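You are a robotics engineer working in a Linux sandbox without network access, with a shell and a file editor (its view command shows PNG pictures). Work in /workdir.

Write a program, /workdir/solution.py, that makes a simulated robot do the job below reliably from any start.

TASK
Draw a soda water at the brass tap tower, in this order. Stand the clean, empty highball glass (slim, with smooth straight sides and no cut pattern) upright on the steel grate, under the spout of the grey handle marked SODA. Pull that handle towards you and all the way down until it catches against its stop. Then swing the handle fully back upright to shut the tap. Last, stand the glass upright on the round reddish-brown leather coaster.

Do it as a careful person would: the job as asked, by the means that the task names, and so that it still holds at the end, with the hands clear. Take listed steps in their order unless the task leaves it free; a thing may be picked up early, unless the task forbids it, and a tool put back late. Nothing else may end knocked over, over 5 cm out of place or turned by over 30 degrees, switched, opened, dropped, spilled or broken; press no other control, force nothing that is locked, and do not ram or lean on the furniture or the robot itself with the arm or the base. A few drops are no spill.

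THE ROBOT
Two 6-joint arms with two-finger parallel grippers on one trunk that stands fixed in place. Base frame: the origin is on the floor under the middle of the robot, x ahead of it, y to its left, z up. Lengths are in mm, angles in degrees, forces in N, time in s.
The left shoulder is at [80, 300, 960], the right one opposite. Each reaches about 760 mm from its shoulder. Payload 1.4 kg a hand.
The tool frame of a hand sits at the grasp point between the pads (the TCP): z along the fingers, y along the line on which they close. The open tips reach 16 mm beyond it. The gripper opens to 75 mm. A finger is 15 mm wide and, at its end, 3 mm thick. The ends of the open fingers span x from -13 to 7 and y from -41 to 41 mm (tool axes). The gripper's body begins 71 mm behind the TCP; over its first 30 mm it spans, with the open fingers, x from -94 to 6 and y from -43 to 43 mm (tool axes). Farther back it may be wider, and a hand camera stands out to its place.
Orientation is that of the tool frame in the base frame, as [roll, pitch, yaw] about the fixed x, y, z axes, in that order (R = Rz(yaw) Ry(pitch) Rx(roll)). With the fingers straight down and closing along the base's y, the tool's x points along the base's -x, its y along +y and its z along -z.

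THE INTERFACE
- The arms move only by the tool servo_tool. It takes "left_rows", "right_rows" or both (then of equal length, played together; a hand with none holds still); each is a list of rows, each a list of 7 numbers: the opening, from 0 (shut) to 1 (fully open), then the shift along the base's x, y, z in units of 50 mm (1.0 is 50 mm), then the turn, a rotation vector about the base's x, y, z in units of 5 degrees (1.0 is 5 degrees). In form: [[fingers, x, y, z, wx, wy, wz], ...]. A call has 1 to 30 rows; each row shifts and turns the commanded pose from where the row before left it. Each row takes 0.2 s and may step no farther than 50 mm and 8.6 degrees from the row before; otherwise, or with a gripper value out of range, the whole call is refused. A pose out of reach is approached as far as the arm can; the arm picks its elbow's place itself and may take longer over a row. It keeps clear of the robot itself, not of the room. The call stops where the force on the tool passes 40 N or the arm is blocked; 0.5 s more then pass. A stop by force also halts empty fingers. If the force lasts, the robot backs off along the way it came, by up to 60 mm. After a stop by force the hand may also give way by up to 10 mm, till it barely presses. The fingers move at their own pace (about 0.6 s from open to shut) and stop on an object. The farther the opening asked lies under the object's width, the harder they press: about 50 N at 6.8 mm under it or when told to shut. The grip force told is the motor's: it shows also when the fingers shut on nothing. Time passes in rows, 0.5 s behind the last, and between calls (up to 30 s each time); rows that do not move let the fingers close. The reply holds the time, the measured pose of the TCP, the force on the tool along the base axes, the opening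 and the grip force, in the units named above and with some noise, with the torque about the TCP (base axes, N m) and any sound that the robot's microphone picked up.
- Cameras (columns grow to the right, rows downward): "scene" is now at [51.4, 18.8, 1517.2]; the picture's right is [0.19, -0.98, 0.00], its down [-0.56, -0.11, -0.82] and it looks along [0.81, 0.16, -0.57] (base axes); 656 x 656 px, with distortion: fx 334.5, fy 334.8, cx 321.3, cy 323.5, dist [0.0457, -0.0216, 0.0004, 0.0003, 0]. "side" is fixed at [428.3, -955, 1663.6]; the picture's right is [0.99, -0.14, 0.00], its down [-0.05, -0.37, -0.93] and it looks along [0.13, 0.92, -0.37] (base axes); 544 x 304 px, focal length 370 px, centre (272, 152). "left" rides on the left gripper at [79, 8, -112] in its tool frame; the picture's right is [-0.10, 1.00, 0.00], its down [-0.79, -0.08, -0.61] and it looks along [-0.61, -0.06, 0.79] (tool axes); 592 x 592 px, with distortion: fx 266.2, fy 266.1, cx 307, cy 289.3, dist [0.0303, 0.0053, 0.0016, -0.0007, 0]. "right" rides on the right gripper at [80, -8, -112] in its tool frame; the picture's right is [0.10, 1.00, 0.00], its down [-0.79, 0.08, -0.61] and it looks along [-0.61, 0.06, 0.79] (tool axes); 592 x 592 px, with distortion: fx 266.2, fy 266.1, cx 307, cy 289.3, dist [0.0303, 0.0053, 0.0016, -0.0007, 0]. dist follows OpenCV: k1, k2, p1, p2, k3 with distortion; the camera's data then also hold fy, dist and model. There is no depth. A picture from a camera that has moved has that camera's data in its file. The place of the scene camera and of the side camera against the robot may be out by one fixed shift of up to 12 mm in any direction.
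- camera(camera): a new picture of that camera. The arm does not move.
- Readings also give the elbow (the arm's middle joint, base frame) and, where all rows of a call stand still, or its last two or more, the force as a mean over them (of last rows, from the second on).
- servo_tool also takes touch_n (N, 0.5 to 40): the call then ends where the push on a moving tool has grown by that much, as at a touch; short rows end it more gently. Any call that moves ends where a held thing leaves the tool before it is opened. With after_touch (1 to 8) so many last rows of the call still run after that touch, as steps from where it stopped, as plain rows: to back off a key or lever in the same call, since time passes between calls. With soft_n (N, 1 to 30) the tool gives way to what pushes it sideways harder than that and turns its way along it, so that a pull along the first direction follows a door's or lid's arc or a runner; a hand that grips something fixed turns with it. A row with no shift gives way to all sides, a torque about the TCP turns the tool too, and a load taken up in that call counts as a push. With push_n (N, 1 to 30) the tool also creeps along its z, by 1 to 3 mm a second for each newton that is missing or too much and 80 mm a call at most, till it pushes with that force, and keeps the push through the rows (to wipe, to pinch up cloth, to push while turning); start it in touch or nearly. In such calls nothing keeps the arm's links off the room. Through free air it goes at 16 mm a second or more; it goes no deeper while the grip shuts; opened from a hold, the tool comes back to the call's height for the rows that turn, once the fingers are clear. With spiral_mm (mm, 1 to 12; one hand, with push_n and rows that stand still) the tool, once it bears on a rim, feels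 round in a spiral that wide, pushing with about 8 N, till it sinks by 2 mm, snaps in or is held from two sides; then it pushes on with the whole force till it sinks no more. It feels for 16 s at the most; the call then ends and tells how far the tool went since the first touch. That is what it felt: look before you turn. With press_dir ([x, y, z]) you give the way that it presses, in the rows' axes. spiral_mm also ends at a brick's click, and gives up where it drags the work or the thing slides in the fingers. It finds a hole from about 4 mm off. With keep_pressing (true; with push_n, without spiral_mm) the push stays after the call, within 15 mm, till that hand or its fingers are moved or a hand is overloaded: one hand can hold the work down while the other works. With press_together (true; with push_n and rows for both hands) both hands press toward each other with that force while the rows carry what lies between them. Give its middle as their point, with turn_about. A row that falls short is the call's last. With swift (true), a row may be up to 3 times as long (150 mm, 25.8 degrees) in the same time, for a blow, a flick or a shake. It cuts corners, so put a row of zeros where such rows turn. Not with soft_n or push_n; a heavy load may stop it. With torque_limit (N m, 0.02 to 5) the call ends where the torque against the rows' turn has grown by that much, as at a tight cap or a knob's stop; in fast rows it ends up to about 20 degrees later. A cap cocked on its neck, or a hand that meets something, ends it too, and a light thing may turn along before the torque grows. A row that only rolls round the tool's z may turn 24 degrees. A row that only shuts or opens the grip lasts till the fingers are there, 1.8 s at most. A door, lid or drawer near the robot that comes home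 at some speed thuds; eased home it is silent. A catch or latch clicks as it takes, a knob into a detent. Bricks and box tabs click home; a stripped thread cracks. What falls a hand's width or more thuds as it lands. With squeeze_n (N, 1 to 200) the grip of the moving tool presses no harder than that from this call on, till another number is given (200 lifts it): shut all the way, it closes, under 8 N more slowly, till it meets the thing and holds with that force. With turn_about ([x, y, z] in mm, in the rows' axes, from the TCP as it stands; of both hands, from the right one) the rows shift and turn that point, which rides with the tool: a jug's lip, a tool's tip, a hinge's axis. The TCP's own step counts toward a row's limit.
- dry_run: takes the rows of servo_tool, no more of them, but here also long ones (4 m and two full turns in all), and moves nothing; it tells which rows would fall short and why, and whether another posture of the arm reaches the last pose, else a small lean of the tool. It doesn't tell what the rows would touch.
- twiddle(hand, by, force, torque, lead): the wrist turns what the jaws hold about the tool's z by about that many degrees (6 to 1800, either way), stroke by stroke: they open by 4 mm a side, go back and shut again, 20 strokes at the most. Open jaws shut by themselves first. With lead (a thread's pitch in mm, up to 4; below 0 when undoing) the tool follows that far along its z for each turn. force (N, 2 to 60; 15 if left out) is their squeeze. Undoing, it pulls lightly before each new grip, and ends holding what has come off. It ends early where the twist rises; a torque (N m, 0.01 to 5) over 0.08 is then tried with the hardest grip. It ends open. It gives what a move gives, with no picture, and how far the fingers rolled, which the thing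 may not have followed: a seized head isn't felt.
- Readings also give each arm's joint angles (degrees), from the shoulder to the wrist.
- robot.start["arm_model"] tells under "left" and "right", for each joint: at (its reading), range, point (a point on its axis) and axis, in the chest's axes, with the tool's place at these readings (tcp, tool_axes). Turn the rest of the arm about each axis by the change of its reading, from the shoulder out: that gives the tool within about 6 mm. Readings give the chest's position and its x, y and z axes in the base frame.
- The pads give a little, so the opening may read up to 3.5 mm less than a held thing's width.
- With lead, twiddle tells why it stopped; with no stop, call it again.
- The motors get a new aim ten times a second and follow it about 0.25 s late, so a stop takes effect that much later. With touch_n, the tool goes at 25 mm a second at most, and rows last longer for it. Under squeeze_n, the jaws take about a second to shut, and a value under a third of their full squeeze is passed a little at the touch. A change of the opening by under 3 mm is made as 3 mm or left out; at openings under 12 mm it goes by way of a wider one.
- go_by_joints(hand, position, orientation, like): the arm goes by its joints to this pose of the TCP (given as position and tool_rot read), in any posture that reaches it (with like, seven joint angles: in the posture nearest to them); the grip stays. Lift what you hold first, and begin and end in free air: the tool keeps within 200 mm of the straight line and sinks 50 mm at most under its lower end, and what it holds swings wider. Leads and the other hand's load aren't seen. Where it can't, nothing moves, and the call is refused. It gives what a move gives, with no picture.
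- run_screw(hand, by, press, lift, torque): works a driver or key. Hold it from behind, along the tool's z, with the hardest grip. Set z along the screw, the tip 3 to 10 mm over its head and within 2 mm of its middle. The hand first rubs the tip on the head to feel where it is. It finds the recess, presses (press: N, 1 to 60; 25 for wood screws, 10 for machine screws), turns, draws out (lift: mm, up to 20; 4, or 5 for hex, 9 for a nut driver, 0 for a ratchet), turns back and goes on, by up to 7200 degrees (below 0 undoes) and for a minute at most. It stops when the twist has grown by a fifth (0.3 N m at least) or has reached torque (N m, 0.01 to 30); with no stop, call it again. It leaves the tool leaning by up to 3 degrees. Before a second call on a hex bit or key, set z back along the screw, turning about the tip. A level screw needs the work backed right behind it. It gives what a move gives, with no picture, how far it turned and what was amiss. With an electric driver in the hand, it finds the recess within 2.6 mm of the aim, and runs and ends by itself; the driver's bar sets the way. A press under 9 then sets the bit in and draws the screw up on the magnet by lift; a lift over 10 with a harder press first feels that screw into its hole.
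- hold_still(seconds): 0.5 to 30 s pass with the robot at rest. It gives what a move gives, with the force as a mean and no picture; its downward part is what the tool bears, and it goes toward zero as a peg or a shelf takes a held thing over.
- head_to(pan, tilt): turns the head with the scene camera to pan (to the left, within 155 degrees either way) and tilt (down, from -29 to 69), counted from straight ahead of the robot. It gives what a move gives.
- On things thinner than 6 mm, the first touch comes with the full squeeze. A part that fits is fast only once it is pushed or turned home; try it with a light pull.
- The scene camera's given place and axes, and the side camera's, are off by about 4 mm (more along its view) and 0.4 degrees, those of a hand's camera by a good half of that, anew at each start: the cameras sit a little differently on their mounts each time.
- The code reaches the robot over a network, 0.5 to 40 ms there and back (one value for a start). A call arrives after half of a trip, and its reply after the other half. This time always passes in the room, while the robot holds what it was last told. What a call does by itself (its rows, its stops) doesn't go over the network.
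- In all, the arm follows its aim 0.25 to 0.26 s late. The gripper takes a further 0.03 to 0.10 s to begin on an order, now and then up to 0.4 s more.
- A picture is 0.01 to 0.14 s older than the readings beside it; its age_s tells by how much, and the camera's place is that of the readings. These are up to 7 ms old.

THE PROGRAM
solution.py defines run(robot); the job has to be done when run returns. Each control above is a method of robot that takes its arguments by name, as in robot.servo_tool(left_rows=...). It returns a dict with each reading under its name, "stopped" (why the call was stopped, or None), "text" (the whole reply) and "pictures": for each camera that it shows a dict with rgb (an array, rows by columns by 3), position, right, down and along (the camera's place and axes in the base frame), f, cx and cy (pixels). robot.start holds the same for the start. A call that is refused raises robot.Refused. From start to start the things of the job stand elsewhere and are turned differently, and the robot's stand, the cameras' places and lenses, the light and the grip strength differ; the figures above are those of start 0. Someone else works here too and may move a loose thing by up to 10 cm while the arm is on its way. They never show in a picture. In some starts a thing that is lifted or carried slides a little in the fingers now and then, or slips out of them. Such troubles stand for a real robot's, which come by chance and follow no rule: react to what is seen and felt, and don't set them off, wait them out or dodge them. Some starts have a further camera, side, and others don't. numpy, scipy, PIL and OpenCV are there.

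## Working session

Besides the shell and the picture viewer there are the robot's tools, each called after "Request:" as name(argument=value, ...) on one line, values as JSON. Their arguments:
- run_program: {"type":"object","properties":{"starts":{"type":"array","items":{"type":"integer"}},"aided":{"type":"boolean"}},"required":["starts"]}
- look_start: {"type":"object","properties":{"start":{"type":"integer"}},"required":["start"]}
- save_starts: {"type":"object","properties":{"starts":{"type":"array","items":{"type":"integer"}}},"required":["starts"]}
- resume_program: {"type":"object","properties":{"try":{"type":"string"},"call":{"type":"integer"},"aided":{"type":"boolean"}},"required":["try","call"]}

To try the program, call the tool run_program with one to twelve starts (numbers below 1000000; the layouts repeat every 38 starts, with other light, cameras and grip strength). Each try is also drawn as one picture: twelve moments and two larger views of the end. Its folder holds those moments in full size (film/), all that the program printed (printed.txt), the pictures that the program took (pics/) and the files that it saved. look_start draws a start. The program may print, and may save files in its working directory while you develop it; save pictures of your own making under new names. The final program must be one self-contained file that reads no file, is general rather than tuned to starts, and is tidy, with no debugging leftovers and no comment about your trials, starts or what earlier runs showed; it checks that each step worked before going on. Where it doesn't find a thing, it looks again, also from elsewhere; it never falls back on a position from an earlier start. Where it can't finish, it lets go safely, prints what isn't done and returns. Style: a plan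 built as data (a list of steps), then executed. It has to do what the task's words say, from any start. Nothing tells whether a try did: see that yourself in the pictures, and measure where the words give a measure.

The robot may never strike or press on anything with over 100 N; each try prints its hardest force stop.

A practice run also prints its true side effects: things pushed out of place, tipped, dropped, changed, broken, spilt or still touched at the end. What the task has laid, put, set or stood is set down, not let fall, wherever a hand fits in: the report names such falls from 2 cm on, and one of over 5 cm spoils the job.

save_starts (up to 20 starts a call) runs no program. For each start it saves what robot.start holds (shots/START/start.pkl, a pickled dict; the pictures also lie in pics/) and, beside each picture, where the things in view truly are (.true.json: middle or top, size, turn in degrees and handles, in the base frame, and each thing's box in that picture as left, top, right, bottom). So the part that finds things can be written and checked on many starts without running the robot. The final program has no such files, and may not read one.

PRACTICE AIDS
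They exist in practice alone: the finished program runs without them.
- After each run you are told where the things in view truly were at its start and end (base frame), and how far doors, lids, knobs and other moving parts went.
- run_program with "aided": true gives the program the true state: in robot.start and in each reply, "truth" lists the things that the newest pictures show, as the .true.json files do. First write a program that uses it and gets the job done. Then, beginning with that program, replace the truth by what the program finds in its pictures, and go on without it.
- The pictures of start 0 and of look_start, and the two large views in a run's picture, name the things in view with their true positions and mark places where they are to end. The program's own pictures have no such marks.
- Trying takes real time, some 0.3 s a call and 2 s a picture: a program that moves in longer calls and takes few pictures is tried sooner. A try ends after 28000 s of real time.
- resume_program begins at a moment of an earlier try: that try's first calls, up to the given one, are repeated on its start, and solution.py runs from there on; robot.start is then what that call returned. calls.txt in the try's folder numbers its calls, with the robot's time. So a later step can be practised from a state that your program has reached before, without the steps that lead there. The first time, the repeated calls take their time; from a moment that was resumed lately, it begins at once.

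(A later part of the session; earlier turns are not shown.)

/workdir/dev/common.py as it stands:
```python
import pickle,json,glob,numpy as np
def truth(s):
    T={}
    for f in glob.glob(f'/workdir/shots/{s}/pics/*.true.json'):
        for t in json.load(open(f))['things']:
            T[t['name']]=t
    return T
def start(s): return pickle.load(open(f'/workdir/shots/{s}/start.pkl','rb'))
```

View /workdir/dev/m.png

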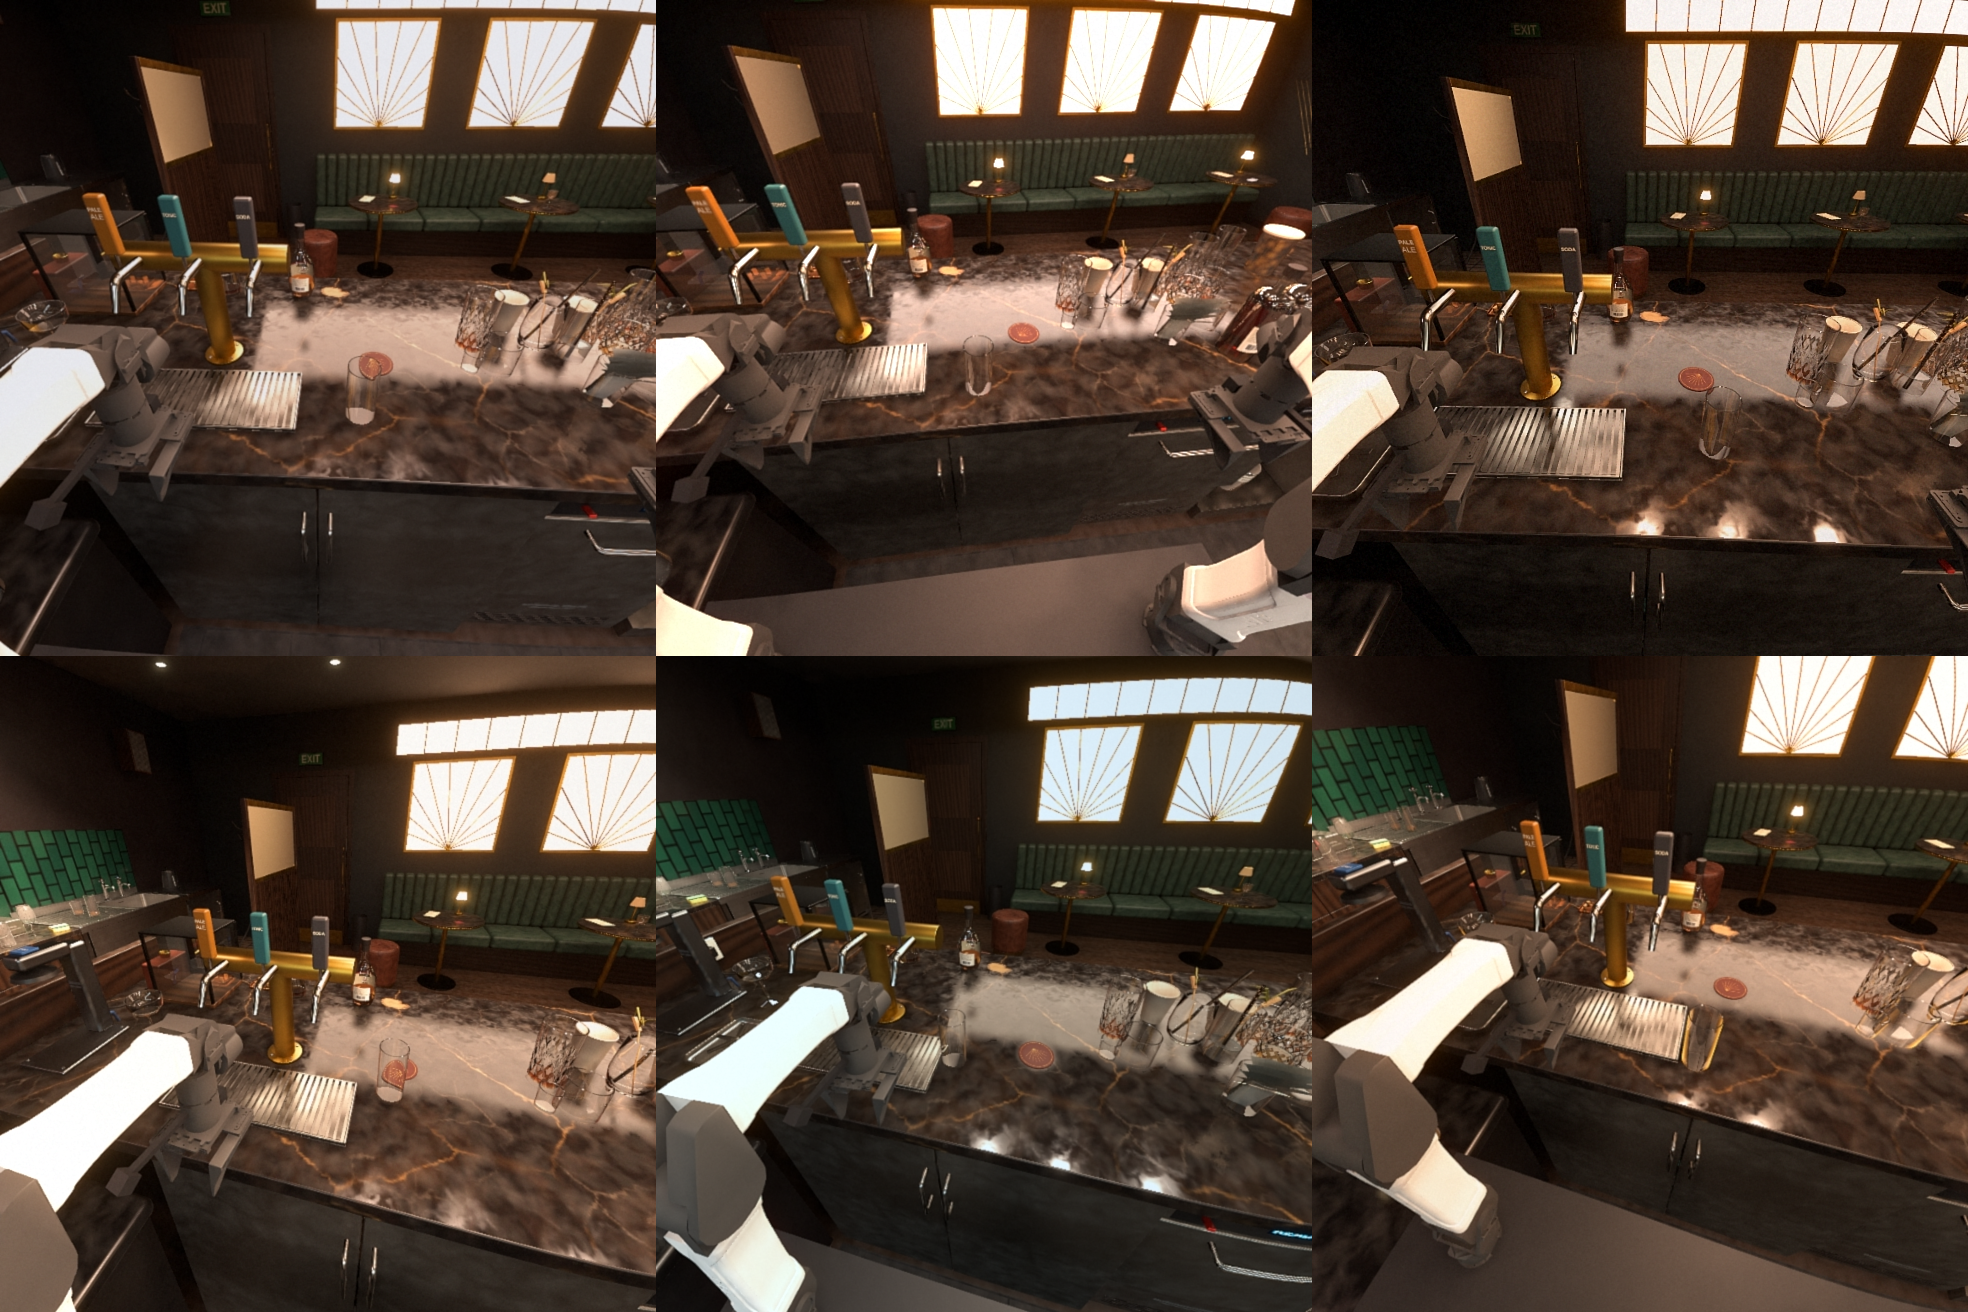

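```bash
cd /workdir/dev; cat >> common.py <<'E'
import cv2
def project(cam,P):
    P=np.asarray(P,float)-np.asarray(cam['position'])
    z=P@np.asarray(cam['along']); x=P@np.asarray(cam['right'])/z; y=P@np.asarray(cam['down'])/z
    if 'dist' in cam:
        k1,k2,p1,p2,k3=cam['dist']; r2=x*x+y*y; g=1+k1*r2+k2*r2*r2+k3*r2**3
        x,y=x*g+2*p1*x*y+p2*(r2+2*x*x), y*g+p1*(r2+2*y*y)+2*p2*x*y
    return np.stack([cam['f']*x+cam['cx'],cam.get('fy',cam['f'])*y+cam['cy']],-1)
def crop(im,c,w,h,k):
    M=np.array([[k,0,-k*(c[0]-w/2)],[0,k,-k*(c[1]-h/2)]],float)
    return cv2.warpAffine(im,M,(int(w*k),int(h*k)),flags=cv2.INTER_CUBIC)
def grid(ims,n):
    ims=list(ims)
    while len(ims)%n: ims.append(np.zeros_like(ims[0]))
    return np.vstack([np.hstack(ims[i:i+n]) for i in range(0,len(ims),n)])
E
python3 -c "
from common import *
o=[]
for s in range(38):
    T=truth(s); cam=start(s)['pictures']['scene']
    c=project(cam,T['highball glass']['centre'])
    im=crop(cam['rgb'][...,::-1].copy(),c,64,100,3); cv2.putText(im,str(s),(3,15),0,.5,(0,255,0)); o.append(im)
cv2.imwrite('m.png',grid(o,10))
cam=start(30)['pictures']['scene']; T=truth(30)
a=crop(cam['rgb'][...,::-1].copy(),project(cam,[560,200,1180]),300,300,3.3)
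cam=start(30)['pictures']['side']
b=crop(cam['rgb'][...,::-1].copy(),project(cam,[500,200,1180]),200,200,4.95)
cv2.imwrite('m2.png',np.hstack([a,b]))
"
```

```text
(no output)
```

View /workdir/dev/m.png

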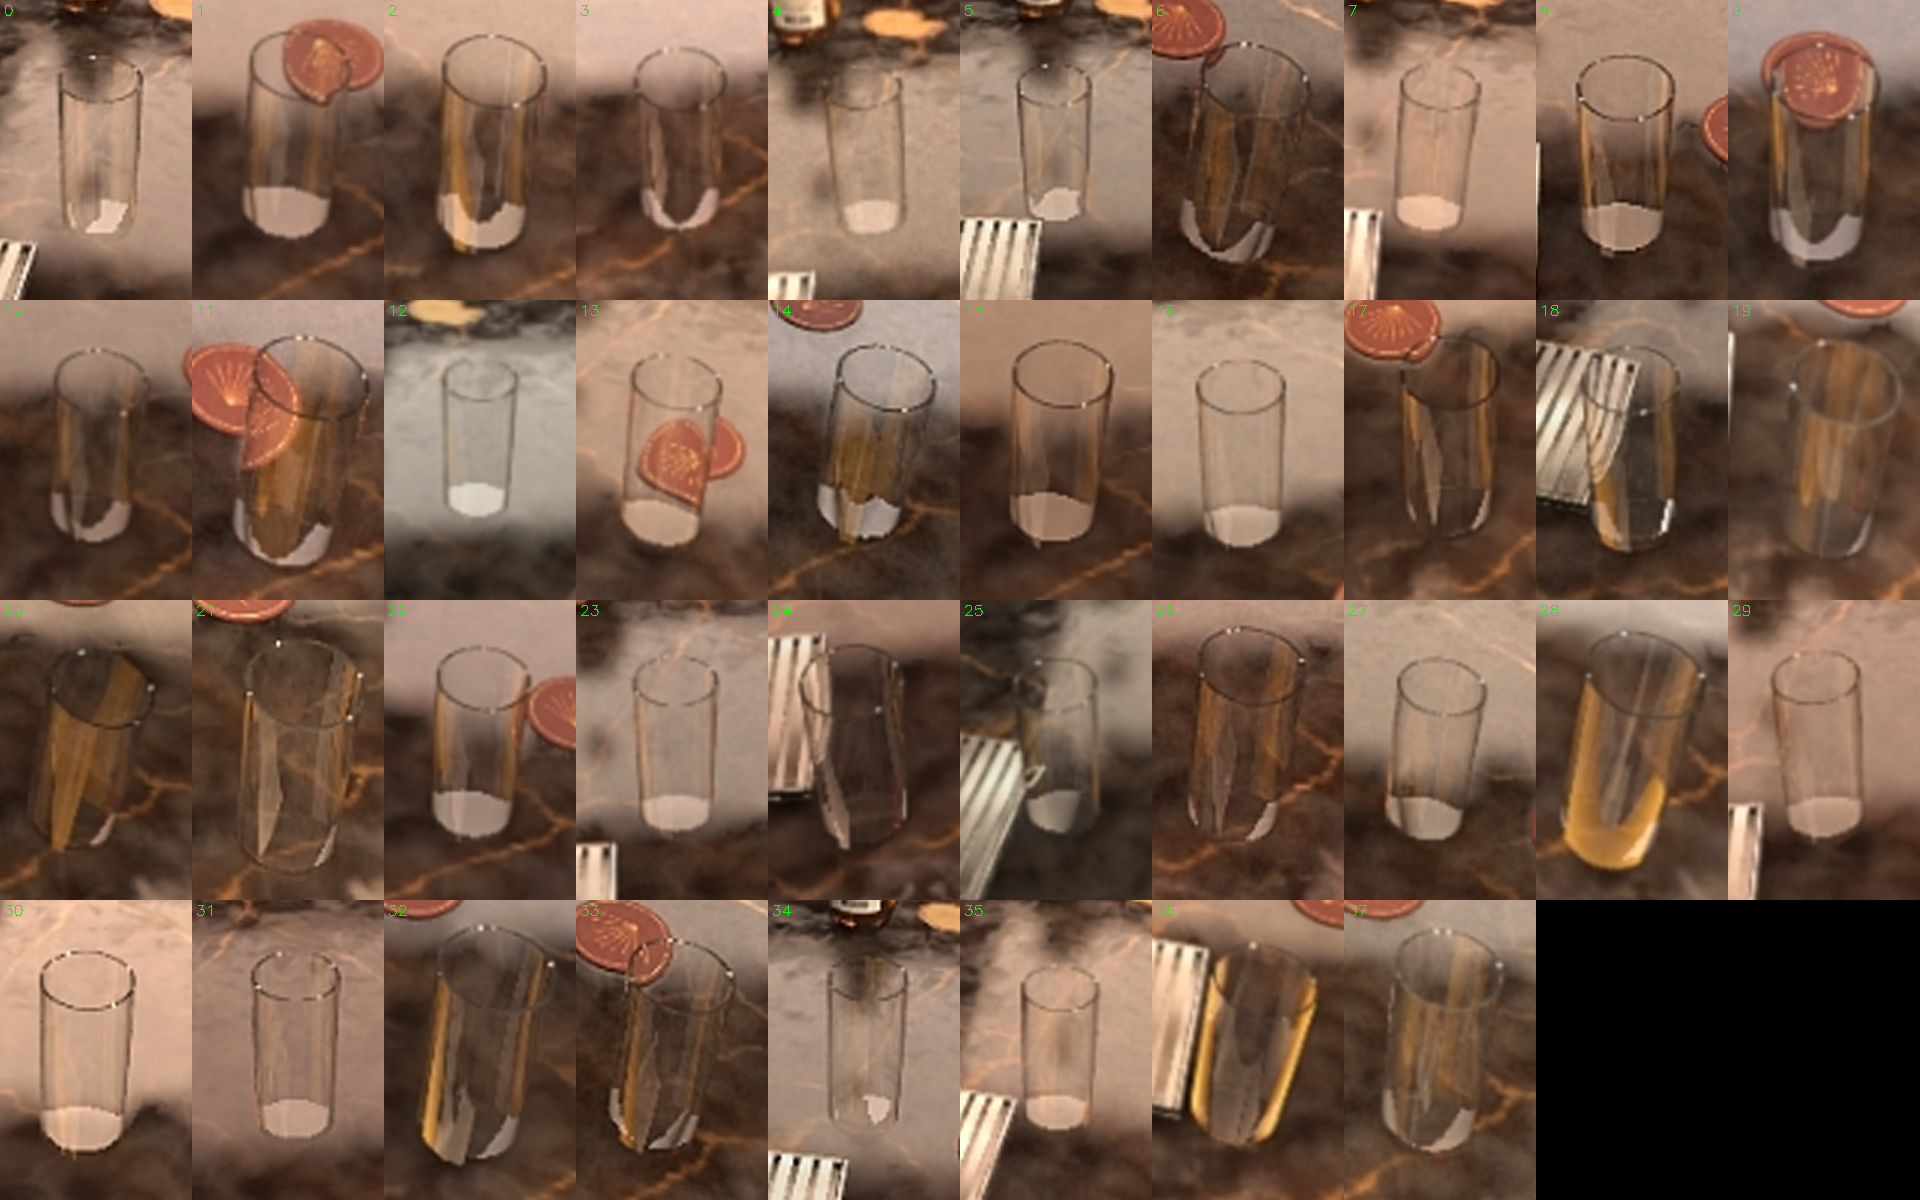

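View /workdir/dev/m2.png

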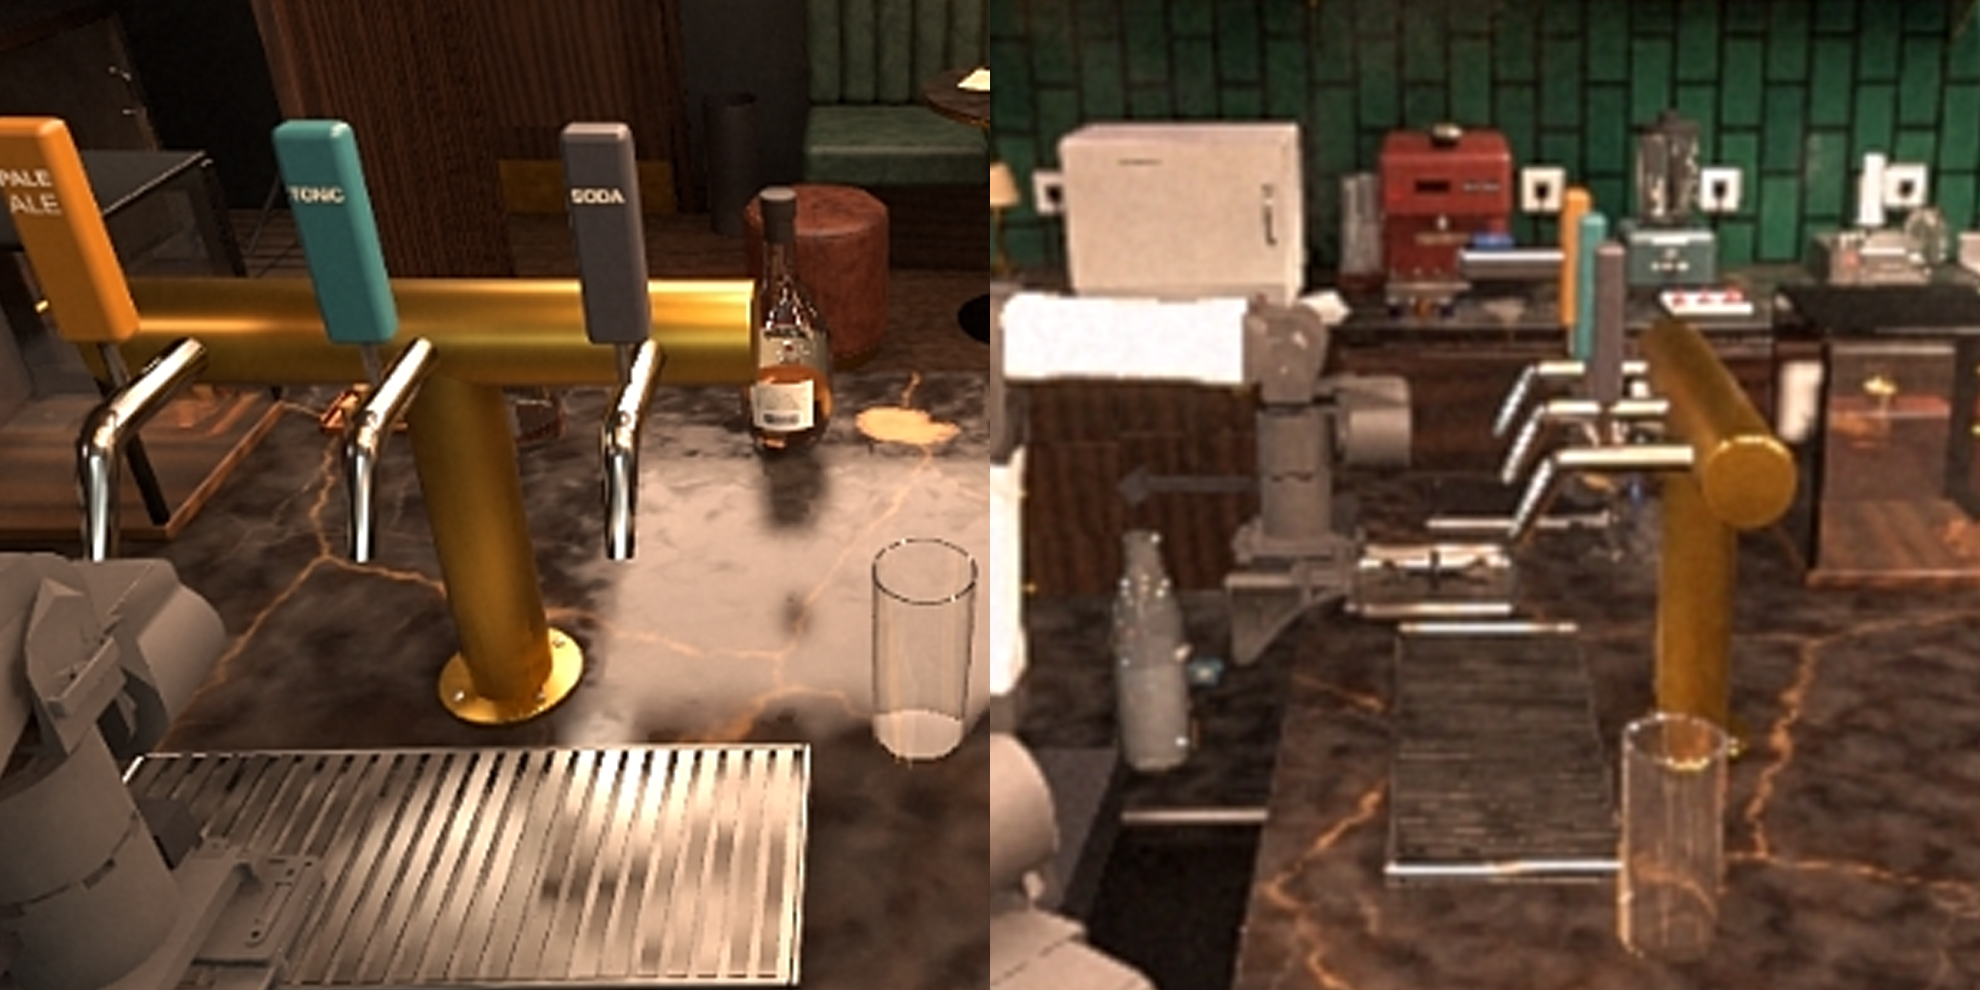

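```bash
cd /workdir; cat > solution.py <<'E'
import numpy as np, pickle, time
from scipy.spatial.transform import Rotation as Rot
LOG=[]
def rot(rpy): return Rot.from_euler('xyz',rpy,degrees=True).as_matrix()
def aim(yaw,pitch):
    R0=np.array([[0,0,1],[0,1,0],[-1,0,0.]])
    return Rot.from_euler('yz',[pitch,yaw],degrees=True).as_matrix()@R0
def run(robot):
    st=robot.start
    print(st['truth'])
    cmd={h:(np.array(st[h+'_position']),rot(st[h+'_tool_rot'])) for h in('left','right')}
    def log(tag,r):
        LOG.append((tag,r)); 
    def go(h,p,R,g=1,v=30,**kw):
        p0,R0=cmd[h]; p=np.array(p,float)
        w=Rot.from_matrix(R@R0.T).as_rotvec(degrees=True)
        n=int(max(1,np.ceil(np.linalg.norm(p-p0)/v),np.ceil(np.linalg.norm(w)/6)))
        rows=[[g,*((p-p0)/n/50),*(w/n/5)]]*n
        rows=[[float(x) for x in r] for r in rows]
        d=robot.dry_run(**{h+'_rows':rows}); print('DRY',{k:v for k,v in d.items() if k not in('truth','pictures')})
        t=time.time()
        r=robot.servo_tool(**{h+'_rows':rows},**kw)
        cmd[h]=(p,R)
        print(h,'cmd',p,'got',r[h+'_position'],'rot err',Rot.from_matrix(rot(r[h+'_tool_rot'])@R.T).as_rotvec(degrees=True).round(1),r[h+'_wrist_force'],r[h+'_joint angles'],r['stopped'],r['time_s'],list(r['pictures']),time.time()-t)
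        log('move',r)
        return r
    def pics(*cs):
        for c in cs:
            r=robot.camera(camera=c); log(c,r); print(c,r.get('time_s'))
        return r
    r=robot.head_to(pan=5,tilt=42); print(r['text'],list(r['pictures']))
    go('right',[280,-400,1120],cmd['right'][1])
    r=go('right',[420,-200,1120],aim(20,25)); print(r['text'])
    r=pics('right','scene','side'); print(r['text'], list(r))
    y=np.degrees(np.arctan2(244,463)); u=np.array([np.cos(np.radians(y)),np.sin(np.radians(y)),0]); g=np.array([523,-56,1045])
    go('right',g-100*u,aim(y,20)); pics('right','scene','side')
    go('right',g-100*u,aim(y,20))
    go('right',g-55*u,aim(y,20)); pics('right','scene','side')
    go('left',[300,300,1200],aim(0,60))
    go('left',[450,220,1340],aim(0,20)); pics('left','scene','side')
    go('left',[540,170,1340],aim(0,0)); pics('left','scene','side')
    go('left',[450,300,1150],aim(0,20)); 
    go('left',[450,300,1060],aim(-20,20)); pics('left','scene','side')
    pickle.dump(LOG,open('log.pkl','wb'))
E
```

```text
(no output)
```

Request:
run_program(starts=[1], aided=true)

```text
start 1: the program ran to its end; ended at 16 s after 39 calls; force stops 0; side effects: tap tray is still touched; picture: runs/003_start1/film.png
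truly, at the start (base frame, mm): highball glass middle [523.0, -56.0, 1023.0], turned 114.0 degrees; soda tap stand top [560.0, 170.0, 962.0], turned -90.0 degrees; soda tap middle [630.0, 170.0, 1324.0], turned to 0.0 degrees (shut 0.0, open 40.0); coaster middle [696.0, -107.0, 952.0], turned 117.0 degrees; glass washer power switch middle [395.0, -500.0, 854.0], turned to 36.0 degrees (shut 0.0, open 36.0); napkin bundle middle [568.0, -587.0, 1040.0], turned 70.0 degrees; soda bottle middle [220.0, 620.0, 900.0], turned 90.0 degrees; water glass middle [600.0, -599.0, 1003.0], turned 90.0 degrees; rinser star middle [510.0, 630.0, 975.0], slid to -0.0 (shut 0.0, open 8.0); whisky bottle middle [540.0, -754.0, 1077.0], turned 78.0 degrees; tonic tap middle [630.0, 300.0, 1324.0], turned to 0.0 degrees (shut 0.0, open 40.0); glass washer wash key middle [404.0, -830.0, 855.0], slid to -0.0 (shut 0.0, open 3.0)
truly, at the end (base frame, mm): highball glass middle [523.0, -56.0, 1023.0], turned 114.0 degrees; soda tap stand top [560.0, 170.0, 962.0], turned -90.0 degrees; soda tap middle [630.0, 170.0, 1324.0], turned to 0.0 degrees (shut 0.0, open 40.0); coaster middle [696.0, -107.0, 952.0], turned 117.0 degrees; used shot glass middle [684.0, -344.0, 980.0], turned 127.0 degrees; rinser star middle [510.0, 630.0, 975.0], slid to -0.0 (shut 0.0, open 8.0); glass washer power switch middle [395.0, -500.0, 854.0], turned to 36.0 degrees (shut 0.0, open 36.0); used rocks glass middle [696.0, -411.0, 994.0], turned 114.0 degrees; tonic tap middle [630.0, 300.0, 1324.0], turned to 0.0 degrees (shut 0.0, open 40.0); soda bottle middle [220.0, 620.0, 900.0], turned 90.0 degrees; used cut glass middle [774.0, -370.0, 1038.0], turned 171.0 degrees; pale ale tap middle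 [630.0, 430.0, 1324.0], turned to 0.0 degrees (shut 0.0, open 40.0)
truly, parts that move: soda tap turns from 0 (shut) to 40 (open) degrees: 0 at the start, 0 to 0 on the way, 0 at the end; glass washer power switch turns from 0 (shut) to 36 (open) degrees: 36 at the start, 36 to 36 on the way, 36 at the end; rinser star slides from 0 (shut) to 8 (open) mm: -0 at the start, -0 to -0 on the way, -0 at the end; tonic tap turns from 0 (shut) to 40 (open) degrees: 0 at the start, 0 to 0 on the way, 0 at the end; glass washer wash key slides from 0 (shut) to 3 (open) mm: -0 at the start, -0 to -0 on the way, -0 at the end; pale ale tap turns from 0 (shut) to 40 (open) degrees: 0 at the start, 0 to 0 on the way, 0 at the end
7768497467041
right None
scene None
side None
DRY {'stopped': None, 'text': 'every row is in reach', 'every row is in reach': ''}
right cmd [ 434.53305892 -102.62188688 1045.        ] got [393.7, -161.8, 962.9] rot err [-0.1 -0.4 -0. ] [0.0, -1.4, 2.5] [19.2, -19.9, 0.0, 152.7, -22.9, 82.0, -3.2] None 7.2 [] 1.4171042442321777
DRY {'stopped': None, 'text': 'every row is in reach', 'every row is in reach': ''}
right cmd [ 474.34318241  -81.64203778 1045.        ] got [431.0, -142.5, 960.9] rot err [-0.2 -0.3 -0. ] [-4.5, -2.4, -0.2] [20.6, -8.5, 0.0, 145.2, -26.7, 83.5, -2.7] None 8.1 [] 1.812084674835205
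right None
scene None
side None
DRY {'stopped': None, 'text': 'left hand would fall short: row 1, 2, 3, 4, 5, 6 (row 1: joint 4 at its end (1 is at the shoulder); short by 21.0 mm and 3.0 degrees; no clear posture reaches the last pose from here; it does with the tool turned by [9.0, -11.0, 5.0] degrees about the base axes)', 'left hand would fall short': 'row 1, 2, 3, 4, 5, 6 (row 1: joint 4 at its end (1 is at the shoulder); short by 21.0 mm and 3.0 degrees; no clear posture reaches the last pose from here; it does with the tool turned by [9.0, -11.0, 5.0] degrees about the base axes)'}
left cmd [ 300.  300. 1200.] got [304.5, 297.2, 1037.3] rot err [-0.1 28.8 -0.8] [1.2, -0.3, -0.2] [0.5, 3.7, 0.0, 87.4, 87.6, 89.7, -0.2] None 8.9 [] 1.6020941734313965
DRY {'stopped': None, 'text': 'every row is in reach', 'every row is in reach': ''}
left cmd [ 450.  220. 1340.] got [453.8, 218.0, 1180.3] rot err [ 0.1 28.3 -0.7] [-4.5, 2.7, -7.7] [14.4, 17.3, 0.0, 41.8, 80.0, 99.0, 10.4] None 11.1 [] 4.5012829303741455
left None
scene None
side None
DRY {'stopped': None, 'text': 'every row is in reach', 'every row is in reach': ''}
left cmd [ 540.  170. 1340.] got [546.1, 168.6, 1181.9] rot err [ 0.  27.8 -0.6] [6.0, -1.9, 5.9] [19.8, 17.0, 0.0, 57.9, 44.3, 106.9, 9.4] None 12.6 [] 2.3548107147216797
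left None
scene None
side None
DRY {'stopped': None, 'text': 'every row is in reach', 'every row is in reach': ''}
left cmd [ 450.  300. 1150.] got [456.6, 296.4, 986.5] rot err [ 0.4 28.5 -0.5] [-1.8, -0.7, -1.4] [0.6, -0.1, 0.0, 110.3, 28.3, 90.2, -0.1] None 14.9 [] 3.675586223602295
DRY {'stopped': None, 'text': 'every row is in reach', 'every row is in reach': ''}
left cmd [ 450.  300. 1060.] got [454.1, 299.1, 957.2] rot err [ 6.8 22.9  4.5] [-24.1, -2.6, 29.5] [-4.4, -1.2, 0.0, 120.3, 16.6, 75.6, -13.6] None 16.3 [] 2.3971896171569824
left None
scene None
side None
```

```bash
cd /workdir; ls runs runs/003_start1 runs/003_start1/pics; cut -c1-600 runs/003_start1/printed.txt | head -70; cat runs/003_start1/calls.txt | cut -c1-200 | head -20
```

```text
runs:
003_start1

runs/003_start1:
calls.txt
film
film.png
log.pkl
pics
printed.txt
solution.py

runs/003_start1/pics:
000_left.json
000_left.png
000_right.json
000_right.png
000_scene.json
000_scene.png
000_side.json
000_side.png
006_right.json
006_right.png
007_scene.json
007_scene.png
008_side.json
008_side.png
011_right.json
011_right.png
012_scene.json
012_scene.png
013_side.json
013_side.png
018_right.json
018_right.png
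019_scene.json
019_scene.png
020_side.json
020_side.png
025_left.json
025_left.png
026_scene.json
026_scene.png
027_side.json
027_side.png
030_left.json
030_left.png
031_scene.json
031_scene.png
032_side.json
032_side.png
037_left.json
037_left.png
038_scene.json
038_scene.png
039_side.json
039_side.png
[{'name': 'highball glass', 'centre': [523.0, -56.0, 1023.0], 'size': [66.0, 63.0, 145.0], 'yaw': 114.0, 'tilt': 0, 'foot_top_z': [950.0, 1095.0]}, {'name': 'soda tap stand', 'top': [560.0, 170.0, 962.0], 'size': [100.0, 110.0], 'yaw': -90.0}, {'name': 'soda tap', 'centre': [630.0, 170.0, 1324.0], 'handles': [[630.0, 170.0, 1340.0]], 'moves': 'turns', 'axis': [0.0, -1.0, 0.0], 'pivot': [630.0, 170.0, 1242.0], 'now': 0.0, 'shut_open': [0.0, 40.0]}, {'name': 'coaster', 'centre': [696.0, -107.0, 952.0], 'size': [94.0, 94.0, 4.0], 'yaw': 117.0, 'tilt': 0, 'foot_top_z': [950.0, 954.0]}, {'name': 'g
time_s: 1.2
left_position: [305.3, 297.4, 1033.2]
left_tool_rot: [-179.7, 0.1, 179.4]
left_wrist_force: [0.6, 0.1, 0.1]
left_torque: [0.0, 0.03, -0.01]
left_grip_width: 75.1
left_finger_force: 0.0
left_joint angles: [0.4, 4.7, 0.0, 87.5, 87.7, 89.7, -0.2]
left_elbow: [102.1, 299.8, 1222.9]
right_position: [236.5, -462.8, 1034.5]
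right_tool_rot: [-179.5, 0.0, 179.6]
right_wrist_force: [0.6, 0.0, -0.6]
right_torque: [0.01, -0.02, 0.03]
right_grip_width: 75.1
right_finger_force: 0.0
right_joint angles: [-36.2, 1.3, 0.0, 90.8, 87.6, 90.4, -35.9]
right_elbow: [81.2, -315.1, 1224.0]
chest position: [-0.1, -0.1, 959.9]
chest axes: [[1.0, 0.0, 0.0], [0.0, 1.0, 0.0], [0.0, 0.0, 1.0]]
head pan, tilt: [4.9, 42.0] []
DRY {'stopped': None, 'text': 'right hand would fall short: row 1, 2, 3, 4 (row 1: joint 4 at its end (1 is at the shoulder); short by 27.0 mm and 0.0 degrees; no clear posture reaches the last pose from here; it does with the tool turned by [0.0, -30.0, 0.0] degrees about the base axes)', 'right hand would fall short': 'row 1, 2, 3, 4 (row 1: joint 4 at its end (1 is at the shoulder); short by 27.0 mm and 0.0 degrees; no clear posture reaches the last pose from here; it does with the tool turned by [0.0, -30.0, 0.0] degrees about the base axes)'}
right cmd [ 280. -400. 1120.] got [236.6, -462.0, 1034.6] rot err [0.  0.1 0.1] [-1.2, -0.4, -1.1] [-36.1, 1.3, 0.0, 90.8, 87.7, 90.4, -35.8] None 1.9 [] 1.031850814819336
DRY {'stopped': None, 'text': 'every row is in reach', 'every row is in reach': ''}
right cmd [ 420. -200. 1120.] got [378.8, -259.5, 1035.8] rot err [-0.3  0.   0.2] [2.6, -2.3, 3.1] [-1.3, -33.0, 0.0, 137.2, 12.4, 70.8, -9.7] None 4.8 [] 4.599621772766113
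time_s: 4.8
left_position: [305.3, 297.4, 1033.2]
left_tool_rot: [-179.7, 0.1, 179.4]
left_wrist_force: [-0.3, 0.2, -0.3]
left_torque: [-0.01, -0.01, -0.04]
left_grip_width: 75.1
left_finger_force: 0.1
left_joint angles: [0.4, 4.7, 0.0, 87.5, 87.7, 89.7, -0.2]
left_elbow: [102.1, 299.8, 1222.9]
right_position: [378.8, -259.5, 1035.8]
right_tool_rot: [-179.4, 64.9, -159.3]
right_wrist_force: [2.6, -2.3, 3.1]
right_torque: [-0.01, 0.11, 0.06]
right_grip_width: 75.1
right_finger_force: 0.0
right_joint angles: [-1.3, -33.0, 0.0, 137.2, 12.4, 70.8, -9.7]
right_elbow: [-64.1, -296.9, 1182.1]
right joints allow a turn about the tool's z of: [130.0, -110.0]
chest position: [-0.1, -0.1, 959.9]
chest axes: [[1.0, 0.0, 0.0], [0.0, 1.0, 0.0], [0.0, 0.0, 1.0]]
head pan, tilt: [4.9, 42.0]
right None
scene None
side None
taken ['stopped', 'text', 'taken', 'truth', 'pictures']
DRY {'stopped': None, 'text': 'every row is in reach', 'every row is in reach': ''}
right cmd [ 434.53305892 -102.62188688 1045.        ] got [393.6, -161.7, 962.9] rot err [-0.1 -0.4  0.1] [1.9, -1.1, 3.1] [19.2, -19.9, 0.0, 152.7, -22.9, 82.0, -3.1] None 6.4 [] 2.397768497467041
right None
scene None
side None
DRY {'stopped': None, 'text': 'every row is in reach', 'every row is in reach': ''}
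right cmd [ 434.53305892 -102.62188688 1045.        ] got [393.7, -161.8, 962.9] rot err [-0.1 -0.4 -0. ] [0.0, -1.4, 2.5] [19.2, -19.9, 0.0, 152.7, -22.9, 82.0, -3.2] None 7.2 [] 1.4171042442321777
DRY {'stopped': None, 'text': 'every row is in reach', 'every row is in reach': ''}
right cmd [ 474.34318241  -81.64203778 1045.        ] got [431.0, -142.5, 960.9] rot err [-0.2 -0.3 -0. ] [-4.5, -2.4, -0.2] [20.6, -8.5, 0.0, 145.2, -26.7, 83.5, -2.7] None 8.1 [] 1.812084674835205
right None
scene None
side None
DRY {'stopped': None, 'text': 'left hand would fall short: row 1, 2, 3, 4, 5, 6 (row 1: joint 4 at its end (1 is at the shoulder); short by 21.0 mm and 3.0 degrees; no clear posture reaches the last pose from here; it does with the tool turned by [9.0, -11.0, 5.0] degrees about the base axes)', 'left hand would fall short': 'row 1, 2, 3, 4, 5, 6 (row 1: joint 4 at its end (1 is at the shoulder); short by 21.0 mm and 3.0 degrees; no clear posture reaches the last pose from here; it does with the tool turned by [9.0, -11.0, 5.0] degrees about the base axes)'}
left cmd [ 300.  300. 1200.] got [304.5, 297.2, 1037.3] rot err [-0.1 28.8 -0.8] [1.2, -0.3, -0.2] [0.5, 3.7, 0.0, 87.4, 87.6, 89.7, -0.2] None 8.9 [] 1.6020941734313965
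DRY {'stopped': None, 'text': 'every row is in reach', 'every row is in reach': ''}
left cmd [ 450.  220. 1340.] got [453.8, 218.0, 1180.3] rot err [ 0.1 28.3 -0.7] [-4.5, 2.7, -7.7] [14.4, 17.3, 0.0, 41.8, 80.0, 99.0, 10.4] None 11.1 [] 4.5012829303741455
left None
scene None
side None
DRY {'stopped': None, 'text': 'every row is in reach', 'every row is in reach': ''}
1 1.2 s head_to
2 1.2 s dry_run
3 1.9 s servo_tool
4 1.9 s dry_run
5 4.8 s servo_tool
6 4.8 s camera
7 4.8 s camera
8 4.9 s camera
9 4.9 s dry_run
10 6.4 s servo_tool
11 6.4 s camera
12 6.4 s camera
13 6.5 s camera
14 6.5 s dry_run
15 7.2 s servo_tool
16 7.2 s dry_run
17 8.1 s servo_tool
18 8.1 s camera
19 8.1 s camera
20 8.1 s camera
```

View /workdir/runs/003_start1/film.png

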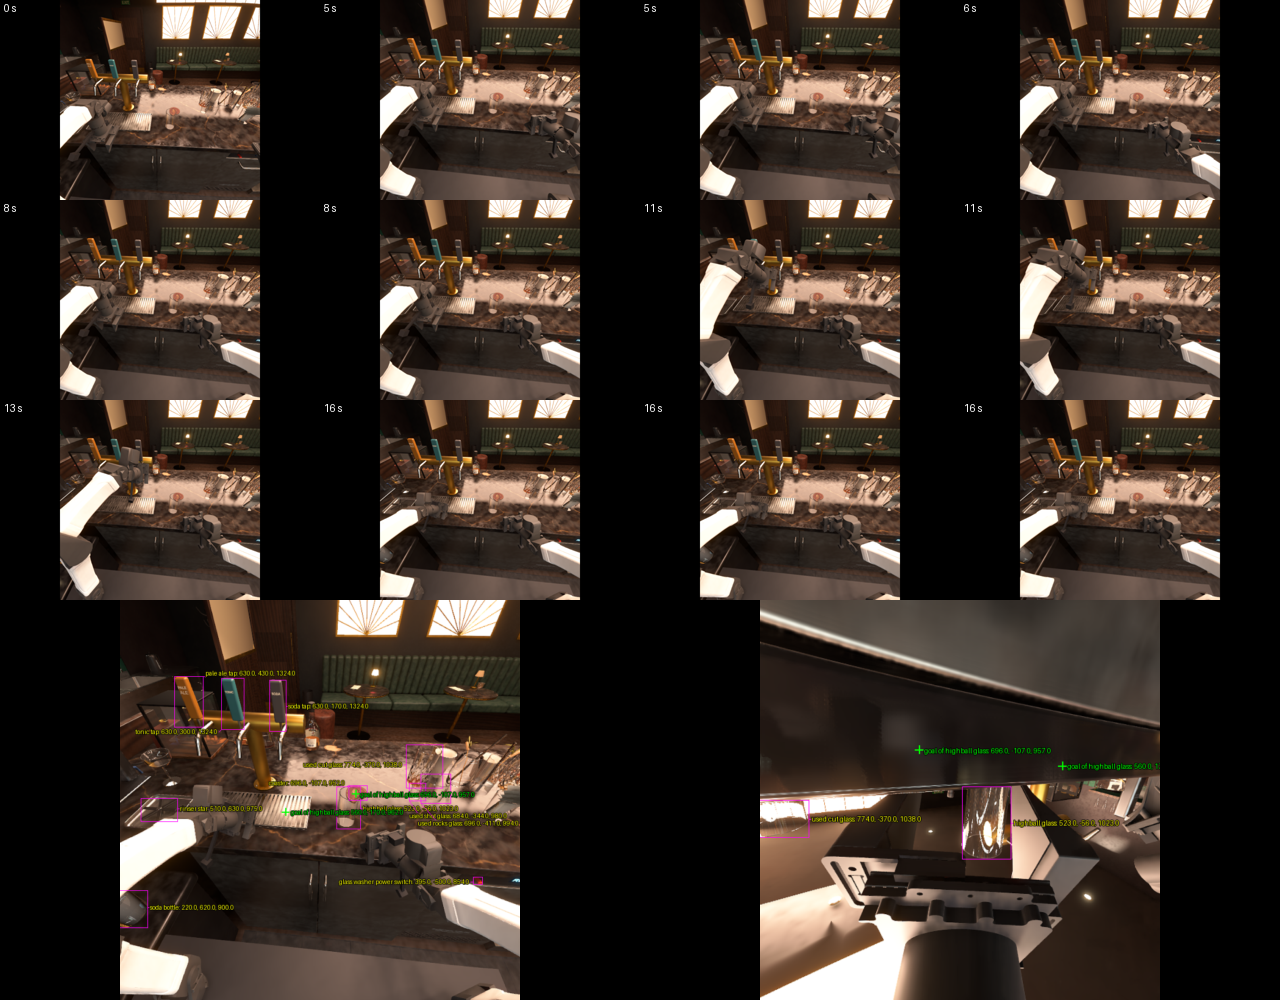

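```bash
cd /workdir; cat > dev/kin.py <<'E'
import numpy as np, pickle, time
from scipy.spatial.transform import Rotation as Rot
def rot(rpy): return Rot.from_euler('xyz',rpy,degrees=True).as_matrix()
LEVEL=np.array([[0,0,1],[0,1,0],[-1,0,0.]])
def aim(yaw,pitch,roll=0):
    return Rot.from_euler('xyz',[roll,pitch,yaw],degrees=True).as_matrix()@LEVEL
SIDE={'left':1,'right':-1}
UP=264.05; FORE=np.hypot(245,60); BEND=np.degrees(np.arctan2(60,245)); WL=74.05; TOOL=np.array([44.1,0,166.2])
def fk(h,q,full=False):
    s=-SIDE[h]; q1,q2,q3,q4,q5,q6=q
    az=np.radians(s*q1); u=np.array([np.cos(az),np.sin(az),0]); z=np.array([0,0,1.])
    d=lambda a: np.sin(np.radians(a))*u+np.cos(np.radians(a))*z
    sh=np.array([60,300*SIDE[h],960.])+20*u
    el=sh+UP*d(q2); w4=el+FORE*d(q2+q3-BEND); w=w4+WL*d(q2+q3+q4)
    R=Rot.from_euler('ZYZ',[s*q1,q2+q3+q4-90,-s*(q5-90)],degrees=True).as_matrix()@Rot.from_euler('x',s*q6,degrees=True).as_matrix()@LEVEL
    return (w+R@TOOL,R,sh,el,w4,w) if full else (w+R@TOOL,R)
def ik(h,p,R):
    s=-SIDE[h]; w=np.asarray(p)-R@TOOL-[60,300*SIDE[h],960.]
    az=np.arctan2(w[1],w[0])
    pit,yaw,roll=Rot.from_matrix(Rot.from_euler('z',-az).as_matrix()@R@LEVEL.T).as_euler('YZX')
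    r=np.hypot(w[0],w[1])-20-WL*np.cos(pit); z=w[2]+WL*np.sin(pit)
    c=(r*r+z*z-UP**2-FORE**2)/(2*UP*FORE)
    if abs(c)>1: return None
    e=np.arccos(c); q2=np.degrees(np.arctan2(r,z)-np.arctan2(FORE*np.sin(e),UP+FORE*c)); q3=np.degrees(e)+BEND
    return np.array([s*np.degrees(az),q2,q3,np.degrees(pit)+90-q2-q3,90-s*np.degrees(yaw),s*np.degrees(roll)])
def joints(r,h): return np.delete(np.array(r[h+'_joint angles']),2)
class Bot:
    def __init__(s,robot): s.robot=robot; s.r=robot.start; s.log=[]; s.g={'left':1,'right':1}
    def pose(s,h): return np.array(s.r[h+'_position']),rot(s.r[h+'_tool_rot'])
    def play(s,h,poses,**kw):
        p0,R0=s.pose(h); rows=[]
        for p,R in poses:
            rows.append([float(x) for x in (s.g[h],*((p-p0)/50),*(Rot.from_matrix(R@R0.T).as_rotvec(degrees=True)/5))]); p0,R0=p,R
        for i in range(0,len(rows),30):
            s.r=r=s.robot.servo_tool(**{h+'_rows':rows[i:i+30]},**kw)
            if r['stopped']: break
        pm,Rm=s.pose(h)
        print(f"{r['time_s']} {h} cmd {p0.round(1)} err {(pm-p0).round(1)} {Rot.from_matrix(Rm@R0.T).as_rotvec(degrees=True).round(1)} F {r[h+'_wrist_force']} T {r[h+'_torque']} w {r[h+'_grip_width']} {r[h+'_finger_force']} q {joints(r,h).round(0)} {r['stopped']}",{k:v for k,v in r.items() if 'sound' in k or 'heard' in k})
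        s.log.append(('move',r,r)); return r
    def jgo(s,h,p,R):
        q0=ik(h,*s.pose(h)); q1=ik(h,np.array(p,float),R)
        fine=[fk(h,q0+(q1-q0)*t) for t in np.linspace(0,1,21)]
        n=int(np.ceil(20*max(max(np.linalg.norm(a[0]-b[0])/35,Rot.from_matrix(a[1]@b[1].T).magnitude()/np.radians(7)) for a,b in zip(fine,fine[1:]))))
        return s.play(h,[fk(h,q0+(q1-q0)*t) for t in np.linspace(0,1,n+1)[1:]])
    def line(s,h,p,R=None,v=20,**kw):
        p0,R0=s.pose(h); p=np.array(p,float); R=R0 if R is None else R
        w=Rot.from_matrix(R@R0.T).as_rotvec()
        n=int(max(1,np.ceil(np.linalg.norm(p-p0)/v),np.ceil(np.linalg.norm(w)/.1)))
        return s.play(h,[(p0+(p-p0)*t,Rot.from_rotvec(w*t).as_matrix()@R0) for t in np.linspace(0,1,n+1)[1:]],**kw)
    def grip(s,h,g,n=1,**kw):
        s.g[h]=g; return s.play(h,[s.pose(h)]*n,**kw)
    def pics(s,*cs):
        for c in cs:
            r=s.robot.camera(camera=c); s.log.append((c,r,s.r))
        return r
    def save(s): pickle.dump(s.log,open('log.pkl','wb'))
E
cd dev; python3 -c "
from kin import *
L=pickle.load(open('../runs/003_start1/log.pkl','rb'))
for t,r in L:
  if t=='move':
    for h in SIDE:
        q=joints(r,h); p,R=fk(h,q); print(h,(p-r[h+'_position']).round(1),Rot.from_matrix(R@rot(r[h+'_tool_rot']).T).as_rotvec(degrees=True).round(1),(ik(h,p,R)-q).round(2))
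" | sort -u | head -30
cd ..; cat dev/kin.py > solution.py; cat >> solution.py <<'E'
def run(robot):
    b=Bot(robot)
    b.r=robot.head_to(pan=5,tilt=42)
    b.jgo('right',[420,-200,1120],aim(20,25)); b.pics('right','scene','side')
    y=np.degrees(np.arctan2(244,463)); u=np.array([np.cos(np.radians(y)),np.sin(np.radians(y)),0]); g=np.array([523,-56,1045])
    b.jgo('right',g-100*u,aim(y,20)); b.pics('right','scene','side')
    b.line('right',g-100*u,aim(y,20))
    b.line('right',g-55*u,aim(y,20)); b.pics('right','scene','side')
    b.jgo('left',[380,280,1200],aim(0,20));b.pics('left','scene','side')
    b.jgo('left',[450,200,1340],aim(0,30)); b.pics('left','scene','side')
    b.jgo('left',[560,170,1340],aim(0,0)); b.pics('left','scene','side')
    b.jgo('left',[420,300,1250],aim(0,10)); 
    b.jgo('left',[450,300,1070],aim(-20,20)); b.pics('left','scene','side')
    b.save()
E
```

```text
left [ 0.  -0.4 -0.3] [-0. -0. -0.] [-0.  0.  0. -0.  0. -0.]
left [ 0.1 -0.1  0.1] [-0. -0.  0.] [-0. -0.  0. -0.  0. -0.]
left [ 0.4  0.3 -0.3] [-0.1  0.   0. ] [ 0. -0.  0.  0.  0.  0.]
left [-0.  -0.   0.3] [ 0.  -0.1  0. ] [-0.  0. -0.  0.  0. -0.]
left [-0.2  0.2  0.2] [ 0. -0.  0.] [ 0. -0. -0.  0.  0.  0.]
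left [-0.3  0.1  0.1] [-0.   0.   0.1] [-0. -0.  0. -0.  0. -0.]
left [-0.3  0.2  0.2] [ 0. -0.  0.] [ 0. -0. -0.  0.  0.  0.]
right [ 0.  -0.   0.2] [ 0. -0. -0.] [-0. -0.  0. -0.  0. -0.]
right [ 0.1 -0.   0.2] [ 0.  -0.  -0.1] [-0. -0.  0. -0.  0. -0.]
right [-0.1 -0.1  0.2] [-0. -0. -0.] [ 0.  0. -0.  0.  0.  0.]
right [-0.1 -0.1  0.3] [-0.  -0.1 -0. ] [ 0. -0.  0. -0.  0.  0.]
right [-0.1 -0.2  0.2] [ 0.   0.  -0.1] [-0.  0.  0. -0. -0. -0.]
right [-0.1 -0.2 -0.2] [-0.   0.1 -0.1] [ 0. -0.  0.  0. -0.  0.]
right [-0.2 -0.1  0.2] [-0.  -0.   0.1] [-0.  0.  0. -0. -0. -0.]
right [-0.2 -0.1 -0.4] [ 0.   0.1 -0. ] [ 0.  0.  0. -0.  0.  0.]
right [-0.4  0.  -0.6] [ 0.   0.1 -0. ] [-0. -0.  0. -0. -0. -0.]
```

```bash
cd /workdir/dev; python3 -c "
from kin import *
for h,p,a in [('right',[420,-200,1120],(20,25)),('left',[380,280,1200],(0,20)),('left',[450,200,1340],(0,30)),('left',[560,170,1340],(0,0)),('left',[420,300,1250],(0,10)),('left',[450,300,1070],(-20,20))]: print(ik(h,p,aim(*a)))"
```

```text
[ 13.08726614 -20.2009921  111.6274158   23.73406482  83.73766288
  -2.93314086]
[  6.37863689 -28.24929113 100.68196984  37.68194435  95.99250339
   2.18961363]
None
[ 21.27866312  17.66857694  42.94341178  29.38801128 111.27866312
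  -0.        ]
[ -0.         -23.1230932   95.24607568  27.87701752  90.
  -0.        ]
[-10.61784592 -17.20158126 124.39669879   5.73005046  61.40636197
 -11.44286082]
```

```bash
cd /workdir; sed -i 's/\[450,200,1340\],aim(0,30)/[450,200,1340],aim(0,10)/' solution.py; cd dev;  python3 -c "
from kin import *
print(ik('left',[450,200,1340],aim(0,10)))"
```

```text
[ 23.14098051   2.43855965  47.95184111  50.46461348 112.76947748
   4.24437192]
```

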